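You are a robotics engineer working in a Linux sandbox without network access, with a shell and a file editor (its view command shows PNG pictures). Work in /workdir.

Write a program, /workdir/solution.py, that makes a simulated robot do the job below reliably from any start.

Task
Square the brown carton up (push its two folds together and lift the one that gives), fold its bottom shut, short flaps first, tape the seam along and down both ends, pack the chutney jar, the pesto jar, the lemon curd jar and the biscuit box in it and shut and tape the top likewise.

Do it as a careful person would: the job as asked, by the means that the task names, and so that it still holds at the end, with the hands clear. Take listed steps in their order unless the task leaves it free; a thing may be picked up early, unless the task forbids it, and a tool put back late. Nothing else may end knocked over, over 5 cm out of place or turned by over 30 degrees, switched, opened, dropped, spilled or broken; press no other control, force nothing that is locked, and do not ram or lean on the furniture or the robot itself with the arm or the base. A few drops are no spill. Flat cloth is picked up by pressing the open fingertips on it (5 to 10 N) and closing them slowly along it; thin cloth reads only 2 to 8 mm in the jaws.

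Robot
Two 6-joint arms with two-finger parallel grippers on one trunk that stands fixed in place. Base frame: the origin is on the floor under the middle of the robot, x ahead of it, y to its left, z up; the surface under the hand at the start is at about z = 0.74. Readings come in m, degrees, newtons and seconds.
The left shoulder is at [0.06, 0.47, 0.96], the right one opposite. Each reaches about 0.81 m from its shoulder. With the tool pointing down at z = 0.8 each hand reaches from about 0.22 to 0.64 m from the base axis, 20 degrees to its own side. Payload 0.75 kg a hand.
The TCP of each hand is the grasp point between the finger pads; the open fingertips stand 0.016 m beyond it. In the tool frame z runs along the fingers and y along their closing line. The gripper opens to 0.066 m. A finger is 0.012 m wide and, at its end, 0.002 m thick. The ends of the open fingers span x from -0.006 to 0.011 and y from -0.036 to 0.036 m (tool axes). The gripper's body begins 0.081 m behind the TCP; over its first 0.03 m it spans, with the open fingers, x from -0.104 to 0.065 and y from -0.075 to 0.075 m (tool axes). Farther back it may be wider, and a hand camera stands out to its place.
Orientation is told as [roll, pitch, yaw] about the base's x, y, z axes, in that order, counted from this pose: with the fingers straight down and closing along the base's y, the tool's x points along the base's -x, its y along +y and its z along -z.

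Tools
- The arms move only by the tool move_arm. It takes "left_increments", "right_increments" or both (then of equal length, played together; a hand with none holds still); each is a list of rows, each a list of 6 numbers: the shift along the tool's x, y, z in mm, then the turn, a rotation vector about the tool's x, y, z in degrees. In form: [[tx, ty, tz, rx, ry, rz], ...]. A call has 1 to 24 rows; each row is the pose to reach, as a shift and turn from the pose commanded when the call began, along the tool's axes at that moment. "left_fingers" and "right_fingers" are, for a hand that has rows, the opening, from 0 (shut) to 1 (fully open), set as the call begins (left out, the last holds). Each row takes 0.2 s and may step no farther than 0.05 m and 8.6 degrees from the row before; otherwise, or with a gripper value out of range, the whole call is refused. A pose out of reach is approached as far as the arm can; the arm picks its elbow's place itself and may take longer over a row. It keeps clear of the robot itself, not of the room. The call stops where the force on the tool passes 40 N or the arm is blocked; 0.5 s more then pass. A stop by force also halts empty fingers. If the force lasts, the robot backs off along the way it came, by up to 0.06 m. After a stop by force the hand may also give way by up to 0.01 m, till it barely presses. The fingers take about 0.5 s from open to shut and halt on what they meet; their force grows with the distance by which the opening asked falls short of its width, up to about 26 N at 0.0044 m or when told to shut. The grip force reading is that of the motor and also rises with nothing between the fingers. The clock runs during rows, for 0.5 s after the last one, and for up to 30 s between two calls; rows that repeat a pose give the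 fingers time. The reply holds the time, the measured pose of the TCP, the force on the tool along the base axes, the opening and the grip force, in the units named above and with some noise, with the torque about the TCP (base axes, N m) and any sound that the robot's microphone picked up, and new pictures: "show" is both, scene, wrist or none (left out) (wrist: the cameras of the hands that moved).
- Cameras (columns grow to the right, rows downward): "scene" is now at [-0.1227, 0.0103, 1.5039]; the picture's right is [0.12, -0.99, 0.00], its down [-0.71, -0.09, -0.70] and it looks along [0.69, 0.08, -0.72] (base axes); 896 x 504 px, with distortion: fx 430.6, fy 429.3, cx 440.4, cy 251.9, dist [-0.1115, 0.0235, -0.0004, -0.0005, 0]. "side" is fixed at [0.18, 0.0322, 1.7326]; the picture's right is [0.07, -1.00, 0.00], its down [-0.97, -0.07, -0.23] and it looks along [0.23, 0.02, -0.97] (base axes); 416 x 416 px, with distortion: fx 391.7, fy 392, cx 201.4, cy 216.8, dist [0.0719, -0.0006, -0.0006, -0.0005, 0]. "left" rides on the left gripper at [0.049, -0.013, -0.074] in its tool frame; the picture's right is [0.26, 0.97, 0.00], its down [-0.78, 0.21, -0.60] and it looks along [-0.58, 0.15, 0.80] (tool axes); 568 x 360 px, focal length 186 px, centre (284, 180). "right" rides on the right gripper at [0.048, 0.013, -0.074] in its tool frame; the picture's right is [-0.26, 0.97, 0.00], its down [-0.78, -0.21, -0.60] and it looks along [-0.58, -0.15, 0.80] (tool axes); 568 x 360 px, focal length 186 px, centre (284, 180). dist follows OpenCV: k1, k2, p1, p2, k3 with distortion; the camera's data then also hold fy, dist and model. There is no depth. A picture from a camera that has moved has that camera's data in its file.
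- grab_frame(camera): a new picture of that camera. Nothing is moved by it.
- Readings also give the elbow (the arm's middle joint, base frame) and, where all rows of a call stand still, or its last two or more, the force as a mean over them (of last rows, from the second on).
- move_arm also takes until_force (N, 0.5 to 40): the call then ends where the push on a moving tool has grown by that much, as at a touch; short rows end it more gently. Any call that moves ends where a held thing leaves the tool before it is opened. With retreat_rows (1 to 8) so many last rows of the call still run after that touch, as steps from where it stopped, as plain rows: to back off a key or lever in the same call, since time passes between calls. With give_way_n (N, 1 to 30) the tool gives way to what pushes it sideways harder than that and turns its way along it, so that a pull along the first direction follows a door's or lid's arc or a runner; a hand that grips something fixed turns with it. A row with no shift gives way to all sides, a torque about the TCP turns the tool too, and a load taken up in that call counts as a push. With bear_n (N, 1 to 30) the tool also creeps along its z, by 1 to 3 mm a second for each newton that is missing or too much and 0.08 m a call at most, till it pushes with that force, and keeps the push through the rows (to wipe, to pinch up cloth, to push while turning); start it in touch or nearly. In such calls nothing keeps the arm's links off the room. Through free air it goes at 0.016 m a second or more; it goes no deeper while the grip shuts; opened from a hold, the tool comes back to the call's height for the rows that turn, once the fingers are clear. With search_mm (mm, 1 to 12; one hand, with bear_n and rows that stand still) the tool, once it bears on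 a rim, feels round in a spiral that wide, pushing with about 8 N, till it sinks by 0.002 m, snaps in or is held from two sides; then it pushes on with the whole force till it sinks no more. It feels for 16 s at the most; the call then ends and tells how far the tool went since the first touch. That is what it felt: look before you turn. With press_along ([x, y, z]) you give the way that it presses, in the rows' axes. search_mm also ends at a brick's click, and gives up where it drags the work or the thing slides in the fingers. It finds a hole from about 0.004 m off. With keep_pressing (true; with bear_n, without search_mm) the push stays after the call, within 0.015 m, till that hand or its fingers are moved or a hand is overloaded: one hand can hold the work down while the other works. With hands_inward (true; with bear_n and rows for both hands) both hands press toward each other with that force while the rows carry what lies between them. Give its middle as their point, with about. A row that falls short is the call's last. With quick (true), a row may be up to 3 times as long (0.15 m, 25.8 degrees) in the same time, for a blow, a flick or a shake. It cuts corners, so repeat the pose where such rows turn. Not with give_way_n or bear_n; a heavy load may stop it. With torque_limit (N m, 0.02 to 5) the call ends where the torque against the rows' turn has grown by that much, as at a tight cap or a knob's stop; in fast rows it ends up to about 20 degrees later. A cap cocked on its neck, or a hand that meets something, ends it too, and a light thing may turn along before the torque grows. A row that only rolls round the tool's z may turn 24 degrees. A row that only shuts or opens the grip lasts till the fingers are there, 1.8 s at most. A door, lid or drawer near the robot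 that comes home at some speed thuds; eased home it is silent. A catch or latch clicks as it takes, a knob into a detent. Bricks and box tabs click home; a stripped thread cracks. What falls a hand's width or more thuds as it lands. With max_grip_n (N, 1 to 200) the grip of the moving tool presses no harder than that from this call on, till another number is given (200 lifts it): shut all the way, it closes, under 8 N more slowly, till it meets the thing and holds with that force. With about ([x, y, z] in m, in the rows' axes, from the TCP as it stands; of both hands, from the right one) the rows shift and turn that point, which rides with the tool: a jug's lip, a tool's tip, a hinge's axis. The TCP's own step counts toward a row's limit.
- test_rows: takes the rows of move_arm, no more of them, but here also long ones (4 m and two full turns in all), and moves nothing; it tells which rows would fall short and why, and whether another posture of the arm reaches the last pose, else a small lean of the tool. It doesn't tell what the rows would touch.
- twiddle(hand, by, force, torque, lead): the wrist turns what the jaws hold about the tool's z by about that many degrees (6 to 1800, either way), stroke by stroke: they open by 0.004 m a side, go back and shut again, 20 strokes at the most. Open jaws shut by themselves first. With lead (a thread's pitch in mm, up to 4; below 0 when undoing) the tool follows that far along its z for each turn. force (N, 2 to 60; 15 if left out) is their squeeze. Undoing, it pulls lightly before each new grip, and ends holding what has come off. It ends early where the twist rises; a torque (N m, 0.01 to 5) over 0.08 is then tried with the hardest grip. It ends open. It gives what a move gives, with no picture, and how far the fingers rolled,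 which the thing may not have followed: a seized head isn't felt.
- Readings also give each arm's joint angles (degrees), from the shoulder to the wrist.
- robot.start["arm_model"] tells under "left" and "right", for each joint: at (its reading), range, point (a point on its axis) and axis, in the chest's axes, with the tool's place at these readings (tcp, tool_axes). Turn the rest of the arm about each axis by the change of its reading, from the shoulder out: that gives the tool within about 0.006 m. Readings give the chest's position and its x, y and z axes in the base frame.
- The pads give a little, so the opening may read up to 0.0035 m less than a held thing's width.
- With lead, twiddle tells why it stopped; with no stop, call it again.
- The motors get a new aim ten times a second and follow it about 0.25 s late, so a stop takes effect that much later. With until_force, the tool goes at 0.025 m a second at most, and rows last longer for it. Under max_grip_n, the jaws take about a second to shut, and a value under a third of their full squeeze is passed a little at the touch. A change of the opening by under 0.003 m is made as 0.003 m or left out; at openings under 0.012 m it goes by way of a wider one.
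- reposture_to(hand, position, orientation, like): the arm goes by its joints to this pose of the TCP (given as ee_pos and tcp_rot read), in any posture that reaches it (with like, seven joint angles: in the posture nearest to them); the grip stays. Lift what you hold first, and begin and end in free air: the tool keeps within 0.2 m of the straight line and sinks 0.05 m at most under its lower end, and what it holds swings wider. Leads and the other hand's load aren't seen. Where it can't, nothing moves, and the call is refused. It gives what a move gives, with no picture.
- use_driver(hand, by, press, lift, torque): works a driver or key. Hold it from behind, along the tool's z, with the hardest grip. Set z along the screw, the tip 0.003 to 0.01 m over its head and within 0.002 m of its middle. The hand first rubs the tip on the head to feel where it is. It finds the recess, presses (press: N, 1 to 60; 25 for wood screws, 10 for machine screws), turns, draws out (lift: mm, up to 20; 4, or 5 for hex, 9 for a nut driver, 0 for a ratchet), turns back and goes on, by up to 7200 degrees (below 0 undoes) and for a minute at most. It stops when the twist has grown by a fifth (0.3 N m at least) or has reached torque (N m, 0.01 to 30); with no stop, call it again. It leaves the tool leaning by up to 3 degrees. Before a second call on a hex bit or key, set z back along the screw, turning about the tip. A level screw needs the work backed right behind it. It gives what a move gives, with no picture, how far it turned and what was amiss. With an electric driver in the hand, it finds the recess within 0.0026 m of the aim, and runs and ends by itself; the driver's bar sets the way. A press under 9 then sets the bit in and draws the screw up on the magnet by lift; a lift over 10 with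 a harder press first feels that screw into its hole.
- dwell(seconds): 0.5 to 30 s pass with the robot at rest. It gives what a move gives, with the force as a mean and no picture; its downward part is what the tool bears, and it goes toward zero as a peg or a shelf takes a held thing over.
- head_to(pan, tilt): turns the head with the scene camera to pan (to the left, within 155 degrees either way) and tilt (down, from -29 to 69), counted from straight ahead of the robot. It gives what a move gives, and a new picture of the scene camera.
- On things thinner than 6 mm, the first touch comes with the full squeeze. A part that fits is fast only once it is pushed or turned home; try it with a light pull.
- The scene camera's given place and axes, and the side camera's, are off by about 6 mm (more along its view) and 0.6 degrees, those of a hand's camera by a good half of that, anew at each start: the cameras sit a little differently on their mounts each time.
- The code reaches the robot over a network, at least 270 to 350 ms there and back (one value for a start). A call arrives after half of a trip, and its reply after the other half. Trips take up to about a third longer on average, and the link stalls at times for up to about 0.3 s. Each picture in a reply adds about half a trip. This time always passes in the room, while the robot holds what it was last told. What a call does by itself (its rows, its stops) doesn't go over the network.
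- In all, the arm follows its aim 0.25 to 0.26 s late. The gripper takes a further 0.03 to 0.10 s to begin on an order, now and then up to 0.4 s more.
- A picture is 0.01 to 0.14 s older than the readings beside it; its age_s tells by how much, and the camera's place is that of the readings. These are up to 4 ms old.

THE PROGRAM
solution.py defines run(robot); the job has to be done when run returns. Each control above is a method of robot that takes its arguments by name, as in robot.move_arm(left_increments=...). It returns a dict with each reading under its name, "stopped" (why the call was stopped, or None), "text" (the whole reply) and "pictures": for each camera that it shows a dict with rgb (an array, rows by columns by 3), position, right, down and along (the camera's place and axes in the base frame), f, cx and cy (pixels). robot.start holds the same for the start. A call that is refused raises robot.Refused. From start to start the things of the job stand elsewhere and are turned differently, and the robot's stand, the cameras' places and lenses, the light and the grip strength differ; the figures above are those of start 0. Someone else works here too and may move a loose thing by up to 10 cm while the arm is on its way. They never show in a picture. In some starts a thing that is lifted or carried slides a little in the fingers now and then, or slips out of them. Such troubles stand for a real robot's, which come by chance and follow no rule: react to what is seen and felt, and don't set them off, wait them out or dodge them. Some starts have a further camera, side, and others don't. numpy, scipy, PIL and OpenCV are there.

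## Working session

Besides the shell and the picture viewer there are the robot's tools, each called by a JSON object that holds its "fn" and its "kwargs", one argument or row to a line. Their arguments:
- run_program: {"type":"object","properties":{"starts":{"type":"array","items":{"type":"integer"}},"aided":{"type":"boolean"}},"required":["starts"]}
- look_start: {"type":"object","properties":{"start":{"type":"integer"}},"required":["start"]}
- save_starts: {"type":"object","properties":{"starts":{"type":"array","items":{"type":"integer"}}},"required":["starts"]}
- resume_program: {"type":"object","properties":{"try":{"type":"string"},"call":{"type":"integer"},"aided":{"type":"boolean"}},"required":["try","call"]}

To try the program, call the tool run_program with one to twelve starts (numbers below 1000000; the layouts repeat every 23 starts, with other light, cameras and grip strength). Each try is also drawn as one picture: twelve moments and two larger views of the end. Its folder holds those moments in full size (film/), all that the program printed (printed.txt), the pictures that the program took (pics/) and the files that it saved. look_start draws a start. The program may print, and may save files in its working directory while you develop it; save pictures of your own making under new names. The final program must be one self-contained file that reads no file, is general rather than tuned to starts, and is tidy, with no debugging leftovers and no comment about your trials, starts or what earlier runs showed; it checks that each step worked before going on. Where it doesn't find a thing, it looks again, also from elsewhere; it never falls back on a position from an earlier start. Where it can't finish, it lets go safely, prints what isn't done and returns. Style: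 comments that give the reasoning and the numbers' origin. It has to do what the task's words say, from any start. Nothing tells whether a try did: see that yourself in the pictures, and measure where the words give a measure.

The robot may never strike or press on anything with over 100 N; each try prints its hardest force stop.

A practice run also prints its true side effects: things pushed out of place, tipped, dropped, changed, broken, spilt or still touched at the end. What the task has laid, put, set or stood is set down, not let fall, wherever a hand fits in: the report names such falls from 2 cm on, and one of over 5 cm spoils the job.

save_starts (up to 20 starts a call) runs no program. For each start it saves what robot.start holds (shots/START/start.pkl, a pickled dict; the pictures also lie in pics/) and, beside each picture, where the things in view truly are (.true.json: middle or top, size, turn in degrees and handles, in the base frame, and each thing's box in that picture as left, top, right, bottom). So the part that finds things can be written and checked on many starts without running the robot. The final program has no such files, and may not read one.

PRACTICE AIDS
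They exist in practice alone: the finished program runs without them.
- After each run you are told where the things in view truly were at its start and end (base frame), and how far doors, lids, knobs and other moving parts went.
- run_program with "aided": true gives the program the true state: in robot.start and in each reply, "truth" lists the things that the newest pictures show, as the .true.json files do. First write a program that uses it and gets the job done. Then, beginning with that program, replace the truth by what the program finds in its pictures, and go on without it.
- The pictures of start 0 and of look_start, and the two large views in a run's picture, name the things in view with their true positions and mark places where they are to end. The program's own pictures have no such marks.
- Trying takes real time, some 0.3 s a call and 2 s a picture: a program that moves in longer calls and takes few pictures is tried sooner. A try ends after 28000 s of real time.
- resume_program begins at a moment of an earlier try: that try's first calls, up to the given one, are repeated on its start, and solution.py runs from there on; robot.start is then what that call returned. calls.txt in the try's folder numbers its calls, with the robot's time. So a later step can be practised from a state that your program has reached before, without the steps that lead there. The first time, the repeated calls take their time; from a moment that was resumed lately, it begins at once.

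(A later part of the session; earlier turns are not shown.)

```bash
cd /workdir && cat src/f_tape.py src/g_turn.py src/h_pack.py
```

```text
# ----------------------------------------------------------------------------
# Taping.  Lifted by the front of its handle, the gun swings nose down between the pads till the handle's tail
# rests against the gripper.  That is the same seat every time.
# ----------------------------------------------------------------------------
GUN_AXES = turn(Y, -47) @ np.diag([1.0, -1.0, -1.0])  # its nose, its left and the roller's axle, in the tool's frame
ROLLER = GUN_AXES @ vec(0.202, -0.033, 0.004)
GUN_LOAD = 2.0, ROLLER + GUN_AXES @ vec(-0.11, 0.05, 0)


def gun_grasp(job, lift=0.0):
    """The right hand on the lying gun's handle, or on the way up from it, on which the roller stays put.

    The hand leans a little to keep the wrist bent, and turns off the handle's line where the wrist's range ends.
    """
    front, nose = job.gun
    point = flat(front) - nose * (0.03 - np.interp(lift, (0.03, 0.12), (0, 0.04))) + Z * (TABLE + 0.026 + lift)
    for skew in sorted(range(-14, 15), key=abs):
        way = turn(Z, skew) @ nose
        axes = tool_axes(leaning(way, 8)[:, 2], way)
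        rolls = [job.body.right.postures((flat(point) + Z * z, axes))[0] for z in (TABLE + 0.026, TABLE + 0.25)]
        if all(room(q - job.body.right.offsets) > 3.5 for q in rolls) and rolls[0][5] * rolls[1][5] > 0:
            return point, axes
    raise Failed("the right hand cannot reach the tape gun")


def take_gun(job):
    body, right = job.body, job.body.right
    for _ in range(3):
        body.travel({right: ASIDE}, fingers={right: 1})
        job.seek_gun()
        point, axes = gun_grasp(job)
        body.travel({right: (point + Z * 0.17, axes)})
        found = find_gun(job.eyes.look("right"), job.gun[0], 0.2)
        if found is None or np.linalg.norm(flat(found[0] - job.gun[0])) > 0.025:
            continue
        job.gun = found
        point, axes = gun_grasp(job)
        body.travel({right: (point + Z * 0.05, axes)})
        body.place({right: (point, axes)}, step=0.012)
        body.grip({right: 0}, max_grip_n=11)  # in a hard grip it would not swing
        if 0.018 < right.gap < 0.027:
            right.load = GUN_LOAD
            body.move({right: [(gun_grasp(job, lift)[0], axes) for lift in (0.06, 0.12, 0.22)]}, step=0.012, rest=3)
            body.grip({right: 0}, max_grip_n=200)
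            right.nose = ROLLER
            return
        body.grip({right: 1})
        body.move({right: right.shifted(Z * 0.15)})
    raise Failed("the right hand does not get hold of the tape gun")


def return_gun(job):
    body, right = job.body, job.body.right
    axes = gun_grasp(job)[1]
    body.travel({right: (gun_grasp(job, 0.22)[0], axes)})
    right.nose, right.load = Z * TIP, (0.0, Z)
    body.move({right: [(gun_grasp(job, lift)[0], axes) for lift in (0.12, 0.06, 0.002)]}, step=0.01)
    body.grip({right: 1})
    body.move({right: right.shifted(Z * 0.15)})
    body.travel({right: PARKED})


def roller_at(carton, along, height, slope, roll=0.0):
    """The hand's pose that has the roller's middle `along` the seam and `height` over the shut flaps.

    The handle stands `slope` degrees up from the way of travel; `roll` turns the gun about the seam.
    """
    a, s = carton.along, carton.side
    nose = -turn(s, -slope) @ a
    axes = turn(a, roll) @ np.column_stack([nose, np.cross(s, nose), s]) @ GUN_AXES.T
    return carton.centre + a * along + Z * (HEIGHT / 2 + BOARD / 2 + height) - axes @ ROLLER, axes


def lay_tape(job):
    """Roll the tape up the far wall, along the seam and down the near wall, and cut it there.

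    The roller (12 mm radius) touches a wall 115 mm from the middle.  The gun lays tape only while its handle
    is within 110 degrees of the way of travel, and each piece is heard to rip off the roll.
    """
    body = job.body
    left, right = body.arms
    carton = squared(job.locate(HELD))
    a, s = carton.along, carton.side

    def roll(*stages, push=None, **options):
        body.move({right: [roller_at(carton, *stage) for stage in stages]}, step=0.005, swing=3,
                  push=None if push is None else {right: push}, **options)

    point, axes = roller_at(carton, -0.19, 0.07, 105)
    body.travel({right: (point + s * 0.05, axes)})
    body.place({right: roller_at(carton, -0.145, -0.038, 105)})
    body.place({right: roller_at(carton, -0.128, -0.038, 105)})
    roll((-0.104, -0.038, 105), push=a * 5, rest=2)
    roll((-0.104, 0.022, 105))
    roll((-0.09, 0.022, 100), push=0 * Z)  # pressed down any sooner, the roller catches on the edge
    roll((-0.09, 0.008, 100), push=-Z * 4)
    roll((-0.005, 0.008, 100))

    # Half taped, the flaps stay shut: the left hand leaves the seam and holds the carton by its left edge.
    body.move({left: [left.shifted(Z * 0.03 + a * 0.01), left.shifted(Z * 0.05 + a * 0.05 - s * 0.08),
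                      left.shifted(Z * 0.05 + a * 0.05 - s * 0.16)]}, push={left: 0 * Z}, step=0.015)
    point, axes = tips_at(on_flap(carton, LEFT, 90, 0.019, 0.002) - a * 0.04, leaning(s, 50))
    body.travel({left: (point + Z * 0.04 - s * 0.05, axes)})
    body.place({left: (point + Z * 0.02, axes)})
    body.move({left: (point, axes)}, push={left: -Z * 8}, step=0.006)

    roll((0.03, 0.008, 85), (0.06, 0.008, 65), (0.095, 0.008, 47))
    roll((0.13, 0.010, 33), push=-Z)
    roll((0.135, 0.0, 13, 8), push=0 * Z)
    roll((0.111, -0.002, 13, 8), push=-a * 5)
    # The pressed roller hangs 1 to 2 cm below its goal.  On the low, upright carton the gripper meets the
    # robot's platform at a depth of 30 mm.
    for depth in (0.008, 0.014, 0.02, 0.026):
        roll((0.111, -depth, 13, 8))
    roll((0.115, -0.026, 55))  # the blade meets the tape at about 48 degrees
    body.move({right: [roller_at(carton, 0.145, -0.025, 52), roller_at(carton, 0.145, 0.06, 60)]}, push={right: 0 * Z}, step=0.01)
    body.move({right: right.shifted(s * 0.15 + Z * 0.05)})
    body.move({left: [left.shifted(Z * 0.03), left.shifted(Z * 0.1 - s * 0.08)]}, push={left: 0 * Z}, step=0.012)
    body.travel({left: PARKED})


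def tape_seam(job):
    for step in (take_gun, lay_tape, return_gun):
        step(job)


# ----------------------------------------------------------------------------
# Turning the carton upright and opening its top for the hand.
# ----------------------------------------------------------------------------
def turn_over(job):
    """Squeeze the long walls and turn the carton half round between the hands.

    The right hand's open fingertips stand square on their wall and grip it; the left one's shut, slanting tips
    slide on theirs and are only the pivot.
    """
    body = job.body
    left, right = body.arms
    level, lifted = TABLE + 0.103, TABLE + 0.172  # by its centre of gravity; high enough for its corners to swing
    landed = TABLE + FLAP + HEIGHT + BOARD - (level - TABLE)

    def hands(place, yaw, roll, height, gap=0.0):
        # The right hand begins and ends rolled by 45 degrees, and its wrist is raised a little, or it would
        # meet the table.  The left one leans far enough to clear the carton, but keeps its camera above the jars.
        a, s = heading(yaw), heading(yaw + 90)
        middle, half = flat(place) + Z * height, WIDTH / 2 + BOARD + gap
        back = turn(s, -45 - roll) @ a
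        return {right: tips_at(middle + s * half, tool_axes(-s - back * back[2] * 0.17, back)),
                left: tips_at(middle - s * half, leaning(s, np.interp(height, (level, lifted), (44, 58))))}

    def squeeze(yaw, force):
        return {left: heading(yaw + 90) * force, right: heading(yaw + 90) * -force}

    for _ in range(3):
        start = job.locate(TAPED).centre, bearing(job.carton.along) % 360
        body.travel(hands(*start, 0, 0.97, 0.05), fingers={left: 0, right: 1})
        body.place(hands(*start, 0, level, 0.02))
        if np.linalg.norm(job.locate(TAPED).centre - start[0]) < 0.006:
            break
        body.move(hands(*start, 0, 0.97, 0.05))
    body.move(hands(*start, 0, level), step=0.006)
    body.move({}, push=squeeze(start[1], 7), rest=2)
    body.move(hands(*start, 0, level + 0.028), step=0.01)
    end = job.free_place(0.08, 0.38, -0.07, 0.02), 170
    body.move(hands(*end, 0, lifted), push=squeeze(end[1], 7), step=0.01, swing=4)
    for roll in (45, 90, 135, 180):
        body.move(hands(*end, roll, lifted), step=0.01)
    body.move(hands(*end, 180, landed + 0.02), step=0.01, swing=4)
    body.move(hands(*end, 180, landed), step=0.006)
    body.move(hands(*end, 180, landed + 0.002, 0.02), push=squeeze(end[1], 0), step=0.008)
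    body.move(hands(*end, 180, 0.97, 0.05))
    body.travel({left: PARKED, right: PARKED})
    job.locate(STANDING, guess=standing(end[0], heading(end[1]), shut=True))


def spread_flaps(job):
    """Carry the carton by its long flaps to where it is packed, and bend all four flaps out by 55 degrees.

    They come back to about 27, which lets the hand in.  Opposite flaps are bent together, or the carton would rise.
    """
    body = job.body
    left, right = body.arms

    def long_hold(arm, carton, angle=None):
        side, tilt, offset = (LEFT, 10, 0.025) if arm is left else (RIGHT, -15, -0.01)
        return nip(carton, side, carton.upper[side] if angle is None else angle, carton.along, tilt, offset)

    def short_hold(arm, carton, angle=None):
        side, back, tilt, offset = (NEAR, -carton.side, 10, 0) if arm is left else (FAR, carton.side, 19, 0.01)
        return nip(carton, side, carton.upper[side] if angle is None else angle, back, tilt, offset)

    def bend(hold, stages):
        body.move({arm: [hold(arm, *stage) for stage in stages] for arm in body.arms}, step=0.01, swing=4)

    carton = take_flaps(job, {arm: functools.partial(long_hold, arm) for arm in (right, left)})
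    goal = standing(job.free_place(0.06, 0.34, -0.055, 0.015), ALONG, shut=True)
    raised = changes(height=0.008)
    bend(long_hold, [(carton.changed(raised), -10), (goal.changed(raised), -15), (goal, -35), (goal, -56), (goal, -28)])
    leave_flaps(body, left, right)
    body.move({arm: arm.shifted(Z * 0.03) for arm in body.arms})
    body.travel({left: PARKED})
    job.locate(STANDING, guess=goal.but(upper=(0, 0, -26, -26)))
    carton = take_flaps(job, {arm: functools.partial(short_hold, arm) for arm in (right, left)})
    bend(short_hold, [(carton, angle) for angle in (-15, -30, -42, -54, -40, -28)])
    leave_flaps(body, left, right)
    body.travel({left: PARKED, right: PARKED})
    job.locate(STANDING, guess=carton.but(upper=-26))


# ----------------------------------------------------------------------------
# Packing, by the left hand.
# ----------------------------------------------------------------------------
# Places in the carton: along and across from its middle, then the hand's heading from the seam's, its tilt and
# its roll.  Found by a search for the widest gap (9 mm) between things, fingers, gripper and boards.
JAR_SLOTS = (-0.059, -0.015, -37, 12, -7), (-0.021, 0.034, -95, 21, -1), (0.059, 0.033, -93, 15, 9)
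BISCUIT_SLOT = 0.022, -0.033, 1, -1, -9
DEPTH = 0.018  # of the fingertips below a thing's top


class Thing:
    """A jar, or with `way` for its long direction the biscuit box; `top` is the middle of its top."""

    def __init__(self, top, way=None):
        self.top, self.way = top, way
        self.jar = way is None
        self.width, self.height = JAR if self.jar else BISCUITS

    def near(self, other, within):
        return self.jar == other.jar and np.linalg.norm(self.top - other.top) < within

    def posts(self):
        ends = [self.top] if self.jar else np.linspace(self.top - self.way * 0.025, self.top + self.way * 0.025, 3)
        return posts(ends, 0.027, self.top[2])


def things_in(job, view, around, half):
    """The things near `around` that are not in the carton."""
    found = [*map(Thing, find_jars(view, around, half)), *(Thing(*box) for box in find_biscuits(view, around, half))]
    return [thing for thing in found if (abs((thing.top - job.carton.centre) @ job.carton.axes)[:2] > (0.11, 0.085)).any()]


def sight_things(job):
    """The things still to pack, nearest to the left shoulder first.

    A thing counts once two pictures agree on its place; a pattern on the table shifts between them.
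    """
    left, middle = job.body.left, job.tray.mean(0)
    things, seen, packed = [], [], sum(thing.jar for thing in job.packed)
    for swing, back in ((0, 0.14), (25, 0.1), (0, 0.2), (-25, 0.1), (0, 0.05), (25, 0.18)):
        out = turn(Z, swing) @ unit(flat(middle - left.shoulder))
        job.body.travel({left: tips_at(flat(middle) - out * back + Z * 1.0, leaning(out, 10))}, fingers={left: 1})
        found = things_in(job, job.eyes.look("left"), middle, 0.27)
        for thing in found:
            if any(thing.near(other, 0.007) for other in seen):
                things = [other for other in things if not thing.near(other, 0.04)] + [thing]
        seen += found
        if len(things) + len(job.packed) >= 4 and sum(thing.jar for thing in things) + packed == 3:
            break
    return sorted(things, key=lambda thing: np.linalg.norm(thing.top - left.shoulder))


def holding(top, out, tilt):
    return tips_at(top - Z * DEPTH, leaning(out, tilt))


def elbow_room(job, pose, others):
    obstacles = np.vstack([posts([], 0, 0), *(other.posts() for other in others)])
    return min(0.012, *(leeway(job.body.left, (pose[0] + Z * up, pose[1]), obstacles, job.carton) for up in (0, 0.03)))


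def thing_grasp(job, thing, tilt, others):
    """How good the best way to take a thing is, and the hand's heading and tilt for it: as near to `tilt` as may be."""
    out = bearing(thing.top - job.body.left.shoulder)
    yaws = range(-60, 61, 10) if thing.jar else [wrap(bearing(thing.way) - out, 180)]
    return max((elbow_room(job, holding(thing.top, heading(out + yaw), lean), others)
                - 0.0004 * abs(lean - tilt) - 0.00003 * abs(yaw - 10), out + yaw, lean)
               for yaw in yaws for lean in range(tilt - 6, 58, 3))


def take_thing(job, thing, tilt, others):
    """Look again from ever closer, and grip.  Returns the hand's heading and tilt."""
    body, left = job.body, job.body.left
    _, yaw, lean = thing_grasp(job, thing, tilt, others)
    for stand_off in (0.09, 0.05):
        point, axes = holding(thing.top, heading(yaw), lean)
        over = point + unit(Z - axes[:, 2]) * stand_off, axes
        body.travel({left: over}, fingers={left: 1})
        body.settle(left)
        seen = [other for other in things_in(job, job.eyes.look("left"), thing.top, 0.08) if thing.near(other, 0.025)]
        if not seen:
            raise Failed("a thing is no longer where it was")
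        thing.top, thing.way = seen[0].top, seen[0].way
        if not thing.jar:
            yaw += wrap(bearing(thing.way) - yaw, 180)
    body.move({left: holding(thing.top, heading(yaw), lean)}, step=0.012)
    body.grip({left: 0}, max_grip_n=200 if thing.jar else 12)  # a hard grip would dent the biscuit box
    check_hold(left, thing)
    return yaw, lean


def check_hold(arm, thing):
    if abs(arm.gap + 0.0015 - thing.width) > 0.004:
        raise Failed("the left hand has no proper hold of what it is to pack")


def bring_nearer(job, thing, yaw, lean, tilt, others):
    """A far thing is only reached with a slanting hand: stand it on the tray's emptied part to take it anew."""
    body, left = job.body, job.body.left
    obstacles = np.vstack([posts([], 0, 0), *(other.posts() for other in others)])

    def merit(top):
        return min(thing_grasp(job, Thing(top, thing.way), tilt, others)[0], distance(top[None] - Z, obstacles) - 0.035,
                   elbow_room(job, holding(top, heading(yaw), lean), others))

    top = max(flat(midline(job.tray, 0.12, 9)) + Z * thing.top[2], key=merit)
    body.move({left: [left.shifted(Z * 0.02), holding(top + Z * 0.02, heading(yaw), lean)]}, step=0.02)
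    body.move({left: holding(top, heading(yaw), lean)}, step=0.008)
    body.grip({left: 1})
    body.move({left: left.shifted(unit(Z - left.goal[1][:, 2]) * 0.06)})
    thing.top = top


def put_in(job, thing, slot):
    """Carry the held thing over the spread flaps and set it down in its place."""
    body, left = job.body, job.body.left
    along, across, yaw, tilt, roll = slot

    def hand(up):
        carton = squared(job.carton)
        lean = carton.axes @ turn(Z, yaw) @ turn(X, roll)
        floor = TABLE + 2 * BOARD + 0.001 + thing.width / 2 * abs(np.sin(np.radians(roll)))
        foot = flat(carton.centre) + carton.axes @ vec(along, across, floor + up)
        return tips_at(foot + lean @ Z * (thing.height - DEPTH), lean @ leaning(-X, tilt))

    middle = flat(job.carton.centre)
    near = unit(flat(left.shoulder - middle))
    body.move({left: [left.shifted(Z * 0.04), left.shifted(Z * 0.1 + unit(flat(left.shoulder - left.tips)) * 0.03)]}, step=0.015)
    check_hold(left, thing)
    body.move({left: [(middle + near * 0.22 + Z * 1.0, left.goal[1]), (middle + near * 0.08 + Z * 1.0, hand(0)[1])]}, step=0.02)
    middle = flat(job.locate(STANDING).centre)
    body.move({left: (middle * 0.3 + flat(hand(0)[0]) * 0.7 + Z * 0.95, hand(0)[1])}, step=0.015)
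    body.place({left: hand(0.085)}, step=0.012)
    check_hold(left, thing)
    body.move({left: hand(0.012)}, step=0.01)
    body.feel({left: -Z}, 0.024, lag=0.003)
    body.grip({left: min(1, (thing.width + 0.009) / 0.066)}, max_grip_n=200)
    job.packed.append(thing)
    body.move({left: [left.shifted(Z * 0.02 - left.goal[1][:, 2] * 0.02), ((middle + flat(hand(0)[0])) / 2 + Z * 0.94, hand(0)[1]),
                      (middle + near * 0.08 + Z * 0.97, hand(0)[1])]}, step=0.012)
    body.move({left: (middle + near * 0.18 + Z * 1.02, hand(0)[1])})


def pack_next(job):
    things = sight_things(job)
    if not things:
        raise Failed("not all things to pack are to be seen")
    thing, *others = things
    slot = JAR_SLOTS[sum(other.jar for other in job.packed)] if thing.jar else BISCUIT_SLOT
    yaw, lean = take_thing(job, thing, slot[3], others)
    if lean > slot[3] + 6:
        bring_nearer(job, thing, yaw, lean, slot[3], others)
        take_thing(job, thing, slot[3], others)
    put_in(job, thing, slot)


def pack(job):
    while len(job.packed) < 4:
        pack_next(job)
    job.body.travel({job.body.left: PARKED})
```

```bash
cd /workdir && cat src/d_square.py dev/hooks.py
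```

```text
# ----------------------------------------------------------------------------
# Squaring the carton.  It comes flat with its bottom flaps toward the robot.  `origin` is on the table under
# the middle of its lower long wall, and `across` runs from its left fold to its right one.
# ----------------------------------------------------------------------------
def flat_frame(carton):
    return flat(carton.wall(LEFT)[0]) + Z * TABLE, unit(flat(carton.along))


def footprint(origin, across, spare=0.0):
    up = np.cross(Z, across) * (HEIGHT / 2 + FLAP)
    start, end = origin - across * LENGTH / 2, origin + across * (LENGTH / 2 + WIDTH + spare)
    return rim(np.array([start - up, start + up, end + up, end - up]))


def corner_at(point, toward, tilt):
    """The shut, leaning hand with the upper corner of its 12 mm wide fingertips at `point`."""
    axes = leaning(toward, tilt)
    return tips_at(point + axes[:, 0] * 0.006, axes)


def beside_folds(body, origin, across, gap, height):
    """The push only buckles the carton where it acts on the creases themselves, 3.5 and 9 mm above the table.

    A fingertip that stands on the table meets them with its upper corner when it leans by 15 and by 42 degrees.
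    """
    return {body.left: corner_at(origin - across * (LENGTH / 2 + gap) + Z * (height + 0.003), across, 15),
            body.right: corner_at(origin + across * (LENGTH / 2 + WIDTH + gap) + Z * (height + 0.008), -across, 42)}


def in_fold(crease, across, angle):
    """The right hand with its fingertip's corner in the notch of the fold, which turns half as fast as the
    wall that rises from `crease`; and the way from there to the other fold.
    """
    wall = turn(np.cross(across, Z), angle) @ across * WIDTH
    return corner_at(crease + wall, -across, np.interp(angle, (20, 50, 90), (42, 25, 3))), -unit(across * LENGTH + wall)


def opening(stop, crease, across):
    """Left pose, right pose, way to push and the tube, stage by stage; the left fingertips begin at `stop`.

    The creases spring back by 50 degrees, so the tube is opened to 80 to stay open at 30.  The rising left
    wall would meet the left hand's camera: that hand leans away, a little sideways to keep its wrist bent.
    Meanwhile the tube is handed to the right, so that it does not lean over the tray, and turned to where
    the right wrist stays bent when it takes the flap.
    """
    for angle, aside, ahead, lean, share in ((46, 0.01, 0, 15, 0), (50, 0.04, 0, 22, 0.5), (62, 0.06, 0, 33, 1), (82, 0.07, 0, 42, 1),
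                                             (62, 0.06, 0.01, 33, 1), (48, 0.05, 0.02, 22, 1), (32, 0.04, 0.025, 15, 1)):
        swing = turn(Z, (-72 - bearing(across)) * share)
        way, tips = swing @ across, stop + across * aside + np.cross(Z, across) * ahead
        axes = tool_axes(way * np.tan(np.radians(lean)) + np.cross(way, Z) * (lean - 15) / 90 - Z, -way)
        there = tips + swing @ (crease - stop)
        yield tips_at(tips, axes), *in_fold(there, way, angle), lying(there - way * LENGTH / 2, way, 28)


def roof_grasp(carton, back, lift, dip):
    """The right hand at the lying tube's upper bottom flap, its fingers `dip` degrees below level.

    Dipped like the forearm, by about 50 degrees, they swerve to the right to keep the wrist bent.
    """
    across = unit(flat(carton.along))
    up = np.cross(Z, across)
    point = carton.crease(RIGHT)[0] + across * 0.02 - up * (0.05 + back) + Z * lift
    return point, turn(Z, np.interp(dip, (30, 50), (0, -22))) @ tool_axes(turn(across, -dip) @ up, across)


# There is no room behind the flap for a straight way in: the lower finger swings under its edge.
ROOF_WAY = (0.035, 0.03, 50), (0.018, 0.005, 40), (0, 0, 28)


def squaring_place(job):
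    """Where, between tray and tape gun, the hands have the most room for squaring the carton."""
    body, obstacles = job.body, job.obstacles()

    def margins(origin, across):
        outline = footprint(origin, across)
        yield min(distance(outline, obstacles), 0.64 - outline[:, 0].max(), origin[0] - across[0] * 0.12 - job.edge)
        for arm, pose in beside_folds(body, origin, across, 0.018, 0).items():
            yield leeway(arm, pose, obstacles)
        stages = list(opening(origin - across * LENGTH / 2, origin + across * LENGTH / 2, across))
        for stage in ROOF_WAY[-2:]:
            yield leeway(body.right, roof_grasp(stages[-1][3], *stage), obstacles)
        for pose, *_ in stages[3::3]:
            yield leeway(body.left, pose, obstacles) + 0.005

    best = -1, None
    for x, y, yaw in itertools.product(np.arange(0.35, 0.47, 0.015), np.arange(-0.2, 0.04, 0.015), range(-105, -44, 5)):
        place, cost, merit = (vec(x, y, TABLE), heading(yaw)), 0.05 * np.hypot(x - 0.39, y + 0.1) + 0.0001 * abs(yaw + 70), 1
        for margin in margins(*place):
            merit = min(merit, min(margin, 0.03) - cost)
            if merit < best[0]:
                break
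        else:
            best = merit, place
    return best[1]


def pads(spots, origin, across, height=0.0):
    """The open hands on {arm: (across, up)} of the flat carton.  Fingertips only grip within 15 degrees of upright."""
    poses = {}
    for arm, (right, up) in spots.items():
        spot = origin + across * right + np.cross(Z, across) * up + Z * height
        poses[arm] = tips_at(spot, leaning(unit(flat(spot - arm.shoulder)), 12 if arm.name == "left" else 4))
    return poses


def plan_drag(job, start, goal):
    """Where the hands press on the flat carton, and the way they slide it by, between the tray and the tape gun."""
    body, obstacles = job.body, job.obstacles()
    farthest = max(0.64, footprint(*start)[:, 0].max()) + 0.01
    choices = [{body.left: (-0.055, up), body.right: (0.19, 0)} for up in (0, -0.04, -0.08, 0.04, 0.08)]

    def clearance(frame):
        outline = footprint(*frame)
        return min(distance(outline, obstacles), farthest - outline[:, 0].max(), 0.02)

    def reach(spots, frame):
        return min(leeway(arm, pose, obstacles) for arm, pose in pads(spots, *frame, 0.02).items())

    def route(bulge, late):
        """Poses about the carton's middle, with a bulge in the way and the turn made early or late."""
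        ends = [origin + across * WIDTH / 2 for origin, across in (start, goal)]
        for share in np.linspace(0, 1, 9):
            across = heading(bearing(start[1]) + wrap(bearing(goal[1]) - bearing(start[1])) * share ** late)
            yield ends[0] + (ends[1] - ends[0]) * share + bulge * np.sin(share * np.pi) - across * WIDTH / 2, across

    ways = [list(route(vec(x, y, 0), late)) for x in (0, -0.03) for y in (0, 0.03, -0.03) for late in (1, 0.4, 2.5)]
    for way, spots in itertools.product(sorted(ways, key=lambda way: -sum(map(clearance, way))), choices):
        if all(reach(spots, frame) > 0.005 for frame in way):
            return spots, way
    # One hand cannot turn the carton; it only brings it to where the other one reaches.
    frames = [(start[0] + vec(x, y, 0), start[1]) for x in np.arange(0.02, -0.15, -0.02) for y in np.arange(-0.02, 0.2, 0.02)]
    end = max(frames, key=lambda frame: min(clearance(frame), frame[0][0] - job.edge - 0.04,
                                            max(reach(spots, frame) for spots in choices[::2]))
              - 0.02 * np.linalg.norm(frame[0] - goal[0]))
    return {body.right: (WIDTH / 2, 0)}, [start, end]


def drag_flat(job, goal, tolerance):
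    """Slide the flat carton under the fingertips till no point of it is farther from its goal than `tolerance`."""
    body = job.body
    for _ in range(8):
        start = flat_frame(job.locate(FLAT))
        if np.linalg.norm(footprint(*start) - footprint(*goal), axis=1).max() < tolerance:
            return
        hands, way = plan_drag(job, start, goal)
        body.travel(pads(hands, *start, 0.11), fingers=dict.fromkeys(hands, 1))
        body.place(pads(hands, *start, 0.035))
        if np.linalg.norm(flat_frame(job.locate(FLAT))[0] - start[0]) < 0.015:  # still where it was
            body.move(pads(hands, *start, 0.026))
            body.feel(dict.fromkeys(hands, -Z), 0.04, lag=0.0025, step=0.003)
            heights = {arm: arm.goal[0][2] - pose[0][2] for arm, pose in pads(hands, *start).items()}
            body.move({arm: [pads(hands, *frame, heights[arm])[arm] for frame in way[1:]] for arm in hands}, step=0.012, swing=3)
            for _ in range(2):  # the soft arms trail by a centimetre and more
                body.move({arm: arm.shifted(flat(pose[0] - arm.pose[0])) for arm, pose in pads(hands, *way[-1]).items()}, step=0.012)
            body.move({arm: (arm.pose[0] + Z * 0.01, arm.goal[1]) for arm in hands})
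            job.carton = lying(*way[-1])
        body.move({arm: arm.shifted(Z * 0.1) for arm in hands})
        body.travel(dict.fromkeys(hands, PARKED))
        tolerance += 0.002
    raise Failed("the flat carton does not follow the hands")


def pop_open(job, raised):
    """Push the two folds together and lift the right one till the tube pops open, then open it wide.

    `raised` sets the right fingertip higher on its fold.  A tube that has once popped stays ajar.
    """
    body = job.body
    left, right = body.arms
    origin, across = flat_frame(job.carton)
    ajar = job.carton.corner if job.carton.corner > 7 else None

    def hands(height):
        poses = beside_folds(body, origin, across, 0.014, height)
        if ajar:
            poses[right] = in_fold(origin + across * (LENGTH / 2 + 0.014) + Z * (height - 0.004), across, ajar)[0]
        return poses

    body.travel(hands(0.12), fingers={left: 0, right: 0})
    body.place(hands(0.03))
    if np.linalg.norm(flat_frame(job.locate(LYING))[0] - origin) > 0.006:
        return
    body.place(hands(0.01))
    body.feel({left: -Z} if ajar else {left: -Z, right: -Z}, 0.03, lag=0.003, step=0.003)
    body.move({left: (flat(left.goal[0]) + Z * (left.pose[0][2] - 0.004), left.goal[1]),
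               right: (flat(right.goal[0]) + Z * (right.pose[0][2] + raised), right.goal[1])})
    if not body.feel({right: -across}, 0.07, lag=0.006 if ajar else 0.014, step=0.007):
        return
    right.goal = right.pose[0], right.goal[1]
    crease = right.tips - right.goal[1][:, 0] * 0.006 - turn(np.cross(across, Z), ajar or 2) @ across * WIDTH
    # It buckles at 15 to 20 N.  At 44 degrees the fold of a carton that is still flat lies 23 mm outside the arc.
    for angle, force in ((2, 6), (6, 12), (10, 18), (14, 21), (21, 12), (32, 7), (44, 6))[5 if ajar else 0:]:
        pose, way = in_fold(crease, across, angle)
        body.move({right: pose}, push={right: way * force}, step=0.01, rest=1)
        if abs(right.lag @ across) > 0.012:
            body.move({right: in_fold(crease + across * 0.012, across, ajar or 2)[0]}, push={right: 0 * Z}, step=0.01)
            return
    job.carton = job.carton.changed(changes(corner=12))
    # Pushed along the table, the left fingertips would dig in.
    body.move({left: (left.pose[0] + Z * 0.005, left.goal[1])})
    for stop, pose, way, job.carton in opening(left.goal[0] + left.goal[1][:, 2] * TIP, crease, across):
        body.move({left: stop, right: pose}, push={right: way * 6}, step=0.012, swing=4)
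    body.move({}, push={right: 0 * Z})


def open_tube(job):
    """From the flat carton to a tube that lies open by about 30 degrees."""
    body = job.body
    left, right = body.arms
    place = squaring_place(job)
    for raised in (0, 0.001, -0.002, 0.002, 0, -0.003):
        if job.locate(LYING).corner < 7:
            job.carton = lying(*flat_frame(job.carton))
            drag_flat(job, place, 0.014)
        with contextlib.suppress(Stopped):
            pop_open(job, raised)
        across = flat_frame(job.carton)[1]
        body.move({right: [right.shifted(across * 0.015), right.shifted(across * 0.015 + Z * 0.1)],
                   left: [left.shifted(Z * 0.03 - across * 0.015), left.shifted(Z * 0.15 - across * 0.03)]},
                  push={right: 0 * Z})
        body.travel({left: PARKED})
        if job.locate(LYING).corner > 23:
            return
        body.travel({right: PARKED})
    raise Failed("the carton does not pop open")


def holds_card(arm):
    """A 3.5 mm board reads 2 to 4 mm in the jaws."""
    return 0.0013 < arm.gap < 0.007


def pinch(crease, outward, angle, back):
    """The hand that holds a flap by its free edge, `angle` degrees inward from upright."""
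    flap = turn(np.cross(outward, Z), angle) @ Z
    return crease + flap * 0.05, tool_axes(-flap, back)


def long_flaps(body, place, yaw, corner, spreads=(0, 0)):
    """Both hands' poses on the long flaps of a tube that hangs 2 cm above `place`.

    They hold toward opposite corners, so that bringing them together squares the tube.
    """
    centre, along = place + Z * (FLAP + HEIGHT + 0.02), heading(yaw)
    side, half = np.cross(Z, along), heading(yaw + corner) * WIDTH / 2
    return {body.left: pinch(centre - half - along * 0.04, -side, -spreads[0], along),
            body.right: pinch(centre + half + along * 0.02, side, -spreads[1], along)}


def lift_tube(job, place):
    """Take the lying tube by its upper bottom flap and let it hang bottom up."""
    body, right = job.body, job.body.right
    for _ in range(3):
        body.move({right: roof_grasp(job.carton, 0.03, 0.11, 75)}, fingers={right: 0.65})
        tube = job.locate(LYING)
        way = [roof_grasp(tube, *stage) for stage in ROOF_WAY]
        body.place({right: way[0]}, step=0.02, swing=4)
        body.place({right: way[1:]}, step=0.012, swing=4)
        body.grip({right: 0})
        if holds_card(right):
            break
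        body.grip({right: 0.65})
        body.move({right: way[1::-1]}, step=0.012, swing=4)
    else:
        raise Failed("the right hand does not get hold of the tube's flap")
    # Turning about the level long edge keeps the tube's weight from shearing it.
    hung = long_flaps(body, place + vec(-0.035, -0.05, 0), -112, tube.corner)[right]
    body.place({right: [roof_grasp(tube, -0.01, 0.07, 32), roof_grasp(tube, -0.02, 0.135, 50),
                        roof_grasp(tube, -0.02, 0.18, 90), hung]}, step=0.015, swing=4)
    job.locate(HANGING, guess=tube.carried(roof_grasp(tube, 0, 0, 0), right.pose))


def bend_square(job, place):
    """The left hand takes the other long flap, both bend the hanging tube square, and the right sets it down."""
    body = job.body
    left, right = body.arms
    for _ in range(3):
        along = unit(flat(job.carton.along))
        point, axes = pinch(job.carton.crease(LEFT)[0] - along * 0.04, np.cross(along, Z), 0, along)
        # Wider open, the inner finger would land on the short flap next to this one.
        body.travel({left: (point + Z * 0.06 + Y * 0.02, axes)}, fingers={left: 0.42})
        body.place({left: (point + Z * 0.045, axes)})
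        body.move({left: (point, axes)}, step=0.015)
        body.grip({left: 0})
        if holds_card(left) and left.lag[2] > -0.008:
            break
        body.grip({left: 0.42})
        body.move({left: left.shifted(Z * 0.07)})
        job.locate(HANGING, left)
    else:
        raise Failed("the left hand does not get hold of the tube's flap")
    # The creases spring back by about 47 degrees: bent to their limit of 135 they leave the tube square.
    # A crease is stiff till it has once been bent by 20 degrees.  The left flap is loosened here, for a
    # push to fold it later; the right one stays stiff, for the short flaps to square the tube against.
    for x, y, yaw, corner, spreads in (
            (-0.025, -0.03, -135, 60, (5, 5)), (-0.015, 0, -155, 90, (20, 5)), (-0.015, 0.01, -170, 115, (40, 5)),
            (-0.015, 0.01, -175, 148, (52, 5)), (-0.015, 0.01, -175, 122, (30, 5)), (-0.025, 0.02, -172, 104, (-8, 6))):
        body.move(long_flaps(body, place + vec(x, y, 0), yaw, corner, spreads), step=0.01, swing=4)
    body.grip({left: 0.7})
    body.move({left: left.shifted(Z * 0.05 + Y * 0.03)})
    body.travel({left: PARKED})


def set_down(job, place):
    """The right hand, which holds the right long flap, stands the tube on `place`."""
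    body, right = job.body, job.body.right
    over = long_flaps(body, place, bearing(ALONG), 90)[right]
    body.place({right: over}, step=0.01, swing=4)
    tube = job.locate(HANGING, guess=standing(place, ALONG).changed(changes(height=0.02)))
    body.move({right: right.shifted(flat(place - tube.centre) - Z * 0.008)}, step=0.01)
    body.feel({right: -Z}, 0.025, lag=0.002, step=0.003)
    body.grip({right: 0.7})
    body.move({right: right.shifted(Z * 0.06)})
    job.locate(STANDING, guess=standing(place, ALONG).but(corner=tube.corner))


def sight_flat(job, view):
    """Seek the flat carton all over the table."""
    carton, shares = job.eyes.fit(view.search(lying(vec(0.46, -0.08, 0), -Y), 120, 60), FLAT, [view])
    job.carton = carton if shares[0] > 0.6 else None
    return job.carton


def get_ready(job):
    """Find the things, bring the flat carton between the hands and calibrate on it."""
    body = job.body
    for arm in body.arms:
        body.reposture(arm, ASIDE)
    body.call("head_to", pan=-5, tilt=52)  # the head then stays, so that its camera's calibration holds
    job.survey()
    job.seek("carton", lambda view: sight_flat(job, view), body.right, vec(0.45, -0.15, 0))
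    drag_flat(job, squaring_place(job), 0.04)
    calibrate(job)
    job.survey()


def square_up(job):
    """Make a square tube of the opened carton and stand it bottom up."""
    place = job.free_place(0.08, 0.355, -0.07, 0.03)
    bending = vec(0.345, min(place[1], -0.07), TABLE)
    lift_tube(job, bending)
    bend_square(job, bending)
    set_down(job, place)

# ======================= development hooks =======================
import builtins,pickle,os,glob,sys,traceback,time as _time
np.set_printoptions(precision=4, suppress=True, linewidth=200)
_log=open('log.txt','a') if os.path.exists('.link') else None
def log(*a):
    builtins.print(*a,file=_log,flush=True) if _log else builtins.print(*a)
A=vec
def ii(v,k=1): return '('+' '.join('%.0f'%(x*k) for x in v)+')'
def true_carton(T,top=False):
    g=lambda n:T.get('brown carton '+n)
    c=T['brown carton']; new=c.get('at',0)
    fresh=lambda n:g(n) is not None and g(n).get('at',0)>=new-3
    w=[n for n in('left wall','back wall','right wall') if fresh(n)] or ['left wall']
    up=unit(A(*g(w[0])['axis'])); corner=g(w[0])['now']; corner=180-corner if w[0]=='back wall' else corner
    for n,sg in(('back bottom',1),('front top',1),('back top',-1),('front bottom',-1)):
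        if fresh(n+' flap'): a=A(*g(n+' flap')['axis'])*sg; break
    else: a=heading(c['yaw'])
    a=unit(a-(a@up)*up); ax=np.column_stack([a,np.cross(up,a),up])
    ang=lambda e:[(g(n+' '+e+' flap') or {}).get('now',0) for n in('right','left','back','front')]
    C=Carton(np.zeros(3),ax,corner,ang('bottom'),ang('top')); C.centre=A(*c['centre'])-C.wall(LEFT)[0]
    if top or (top is None and up[2]<-.5):
        C=Carton(C.centre,ax*(-1,1,-1),180-corner,C.lower[[1,0,2,3]],C.upper[[1,0,2,3]])
    return C
def cstr(C): return '%s yaw %.0f tilt %.0f c%.0f u%s'%(ii(C.centre,1000),bearing(C.along),np.degrees(np.arccos(min(1,abs(C.up[2])))),C.corner,ii(C.upper))+(' l'+ii(C.lower) if np.abs(C.lower).max()>4 and np.abs(C.lower-90).max()>4 else '')
_Body=Body
class Body(_Body):
    def __init__(s,robot):
        _Body.__init__(s,robot); s.n=0; s.T={}; s.time=0; s.note(robot.start)
    def note(s,r):
        for t in r.get('truth') or []: s.T[t['name']]=dict(t,at=s.n)
        s.time=r.get('time_s',s.time)
        if r.get('stopped'): log('STOPPED',s.n,r['stopped'][:110],where())
        ex=[l for l in r['text'].split('\n') if l and not l.startswith(('left_','right_','chest','head pan','time_s','taken','left joints allow','right joints allow','stops so far','stopped in'))]
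        if ex: log('  [%d]'%s.n,' | '.join(ex)[:200])
    def call(s,name,**k):
        r=_Body.call(s,name,**k); s.n+=1; s.note(r)
        if name=='move_arm': _trace.write('%d %s %s\n'%(s.n,where(),' '.join('%s%s lag%s F%s g%.1f q5 %.0f'%(a.name[0],ii(a.pose[0]+a.pose[1]@a.nose,1000),ii(a.lag,1000),ii(a.force),a.gap*1000,a.joints[4]) for a in s.arms if a.name+'_increments' in k))); _trace.flush()
        if name=='move_arm' and s.T and where().split(':')[0] in WATCH:
            w=where(); s.call('grab_frame',camera='scene'); o='      T '+cstr(true_carton(s.T,None)).replace('tilt 0 ','').split(' l(')[0] if 'brown carton' in s.T else ''
            if s.right.nose[0]>.05: o+=gun_truth(s)
            _trace.write(o+'\n')
        return r
WATCH=()
def gun_truth(b):
    t=b.T.get('red tape gun'); R=b.right
    if not t or t['at']<b.n-1 or not t.get('handles'): return ' gun?'
    c=A(*t['centre']); h=A(*t['handles'][0]); Gm=R.pose[1]@GUN_AXES
    d0=Gm@unit(A(.093,.018,0)); d=unit(c-h); ax=np.cross(d0,d); Gt=turn(ax,np.degrees(np.arcsin(np.linalg.norm(ax))))@Gm
    r=c+Gt@A(.141,-.0505,0); C=true_carton(b.T,None); F=squared(C).axes; top=C.centre+Z*(HEIGHT/2+BOARD/2)
    r0=R.pose[0]+R.pose[1]@ROLLER; rg=R.goal[0]+R.goal[1]@ROLLER; phi=lambda G:np.degrees(np.arctan2(-G[2,0],-G[:,0]@F[:,0]))
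    if not hasattr(b,'shift'): b.shift=b.job.carton.centre-C.centre
    r0=r0-b.shift; rg=rg-b.shift; dt=R.pose[1].T@d
    return ' | roller%s read%s goal%s phi %.0f %.0f %.0f tool%s seat %.1f %.1f'%(ii((r-top)@F,1000),ii((r0-top)@F,1000),ii((rg-top)@F,1000),phi(Gt),phi(Gm),phi(R.goal[1]@GUN_AXES),ii((r-r0)@R.pose[1]@GUN_AXES,1000),np.degrees(np.arctan2(dt[2],dt[0])),np.degrees(np.arcsin(dt[1])))
_trace=open('trace.txt' if _log else os.devnull,'a')
def where():
    f=sys._getframe(2)
    while f and f.f_code.co_name in('call','send','move','place','settle','grip','travel','feel','note','locate','look','fit','reposture','peek','roll','bend','ratchet','push_flap'): f=f.f_back
    return '%s:%d'%(f.f_code.co_name,f.f_lineno) if f else ''
_Eyes=Eyes
class Eyes(_Eyes):
    def look(s,camera='scene'):
        v=_Eyes.look(s,camera); v.n=s.body.n; return v
    def fit(s,carton,doubt,views,*a,**k):
        before=pickle.dumps((carton.__dict__,doubt,[(v.n,v.camera,v.joints) for v in views],s.errors,a,k))
        r=_Eyes.fit(s,carton,doubt,views,*a,**k); s.shares=r[1]; s.fits=getattr(s,'fits',0)+1
        with open('fits.pkl' if _log else os.devnull,'ab') as f: pickle.dump((s.body.n,before,s.body.T),f)
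        return r
_Job=Job
class Job(_Job):
    def __init__(s,robot):
        _Job.__init__(s,robot); s.hist={}; s.body.job=s
    def locate(s,*a,**k):
        s.eyes.fits=0
        try: C=_Job.locate(s,*a,**k)
        except Failed: s.compare(None); raise
        s.body.__dict__.pop('shift',0); s.compare(C); return C
    def compare(s,C):
        b=s.body; o='#%d %s sh%s%s'%(b.n,where(),ii(s.eyes.shares,100),' x%d'%s.eyes.fits if s.eyes.fits>1 else '')
        if 'brown carton' in b.T:
            t=true_carton(b.T,None); o+=' T '+cstr(t)
            if C: o+=' | d%s r%s c%.0f u%s'%(ii(C.centre-t.centre,1000),ii(rotvec(C.axes@t.axes.T)),C.corner-t.corner,ii(C.upper-t.upper))
        elif C: o+=' E '+cstr(C)
        log(o)
    def peek(s,tag=''):
        """the truth alone"""
        b=s.body
        if b.T: b.call('grab_frame',camera='scene')
        if 'brown carton' in b.T: log('#%d %s %s T %s'%(b.n,where(),tag,cstr(true_carton(b.T,None))))
    def mark(s,tag):
        b=s.body; own={k:(v.__dict__ if isinstance(v,_Carton) else v) for k,v in s.__dict__.items() if k not in('body','eyes','hist')}
        s.hist[tag]=pickle.dumps(dict(n=b.n,T=b.T,own=own,errors=s.eyes.errors,left=b.left.__dict__,right=b.right.__dict__))
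        if _log: pickle.dump(s.hist,open('hist.pkl','wb'))
        log('== %s call %d t %.0f'%(tag,b.n,b.time))
    def restore(s,run,tag):
        b=s.body; s.hist=pickle.load(open(glob.glob('/workdir/runs/%s/hist.pkl'%run)[0],'rb')); st=pickle.loads(s.hist[tag])
        b.n=st['n']; b.T=st['T']; s.eyes.errors=st['errors']; s.__dict__.update(st['own'])
        if s.carton: s.carton=Carton(*[s.carton[k] for k in('centre','axes','corner','upper','lower')])
        for a in b.arms: a.__dict__.update(st[a.name])
_Carton=Carton
def dev(robot,steps,resume=None):
    """resume=(run, name of the step to begin with)"""
    job=Job(robot); names=[s.__name__ for s in steps]; names=[n+"'"*names[:i].count(n) for i,n in enumerate(names)]
    if resume: job.restore(*resume)
    try:
        for name,step in list(zip(names,steps))[names.index(resume[1]) if resume else 0:]:
            job.mark(name); step(job)
        job.mark('end'); job.peek('end')
    except Exception as e:
        log('FAILED',job.body.n,repr(e),*['%s:%d'%(f.name,f.lineno) for f in traceback.extract_tb(e.__traceback__)[1:]]); job.peek('failed')
    job.body.call('head_to',pan=150,tilt=-25)
    return job

_take_gun=take_gun
def take_gun(job):
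    _take_gun(job); b=job.body
    if b.T:
        b.call('grab_frame',camera='right'); b.call('grab_frame',camera='scene'); log('#%d gun'%(b.n-1),gun_truth(b)[-40:],'gap %.1f'%(b.right.gap*1000))
```

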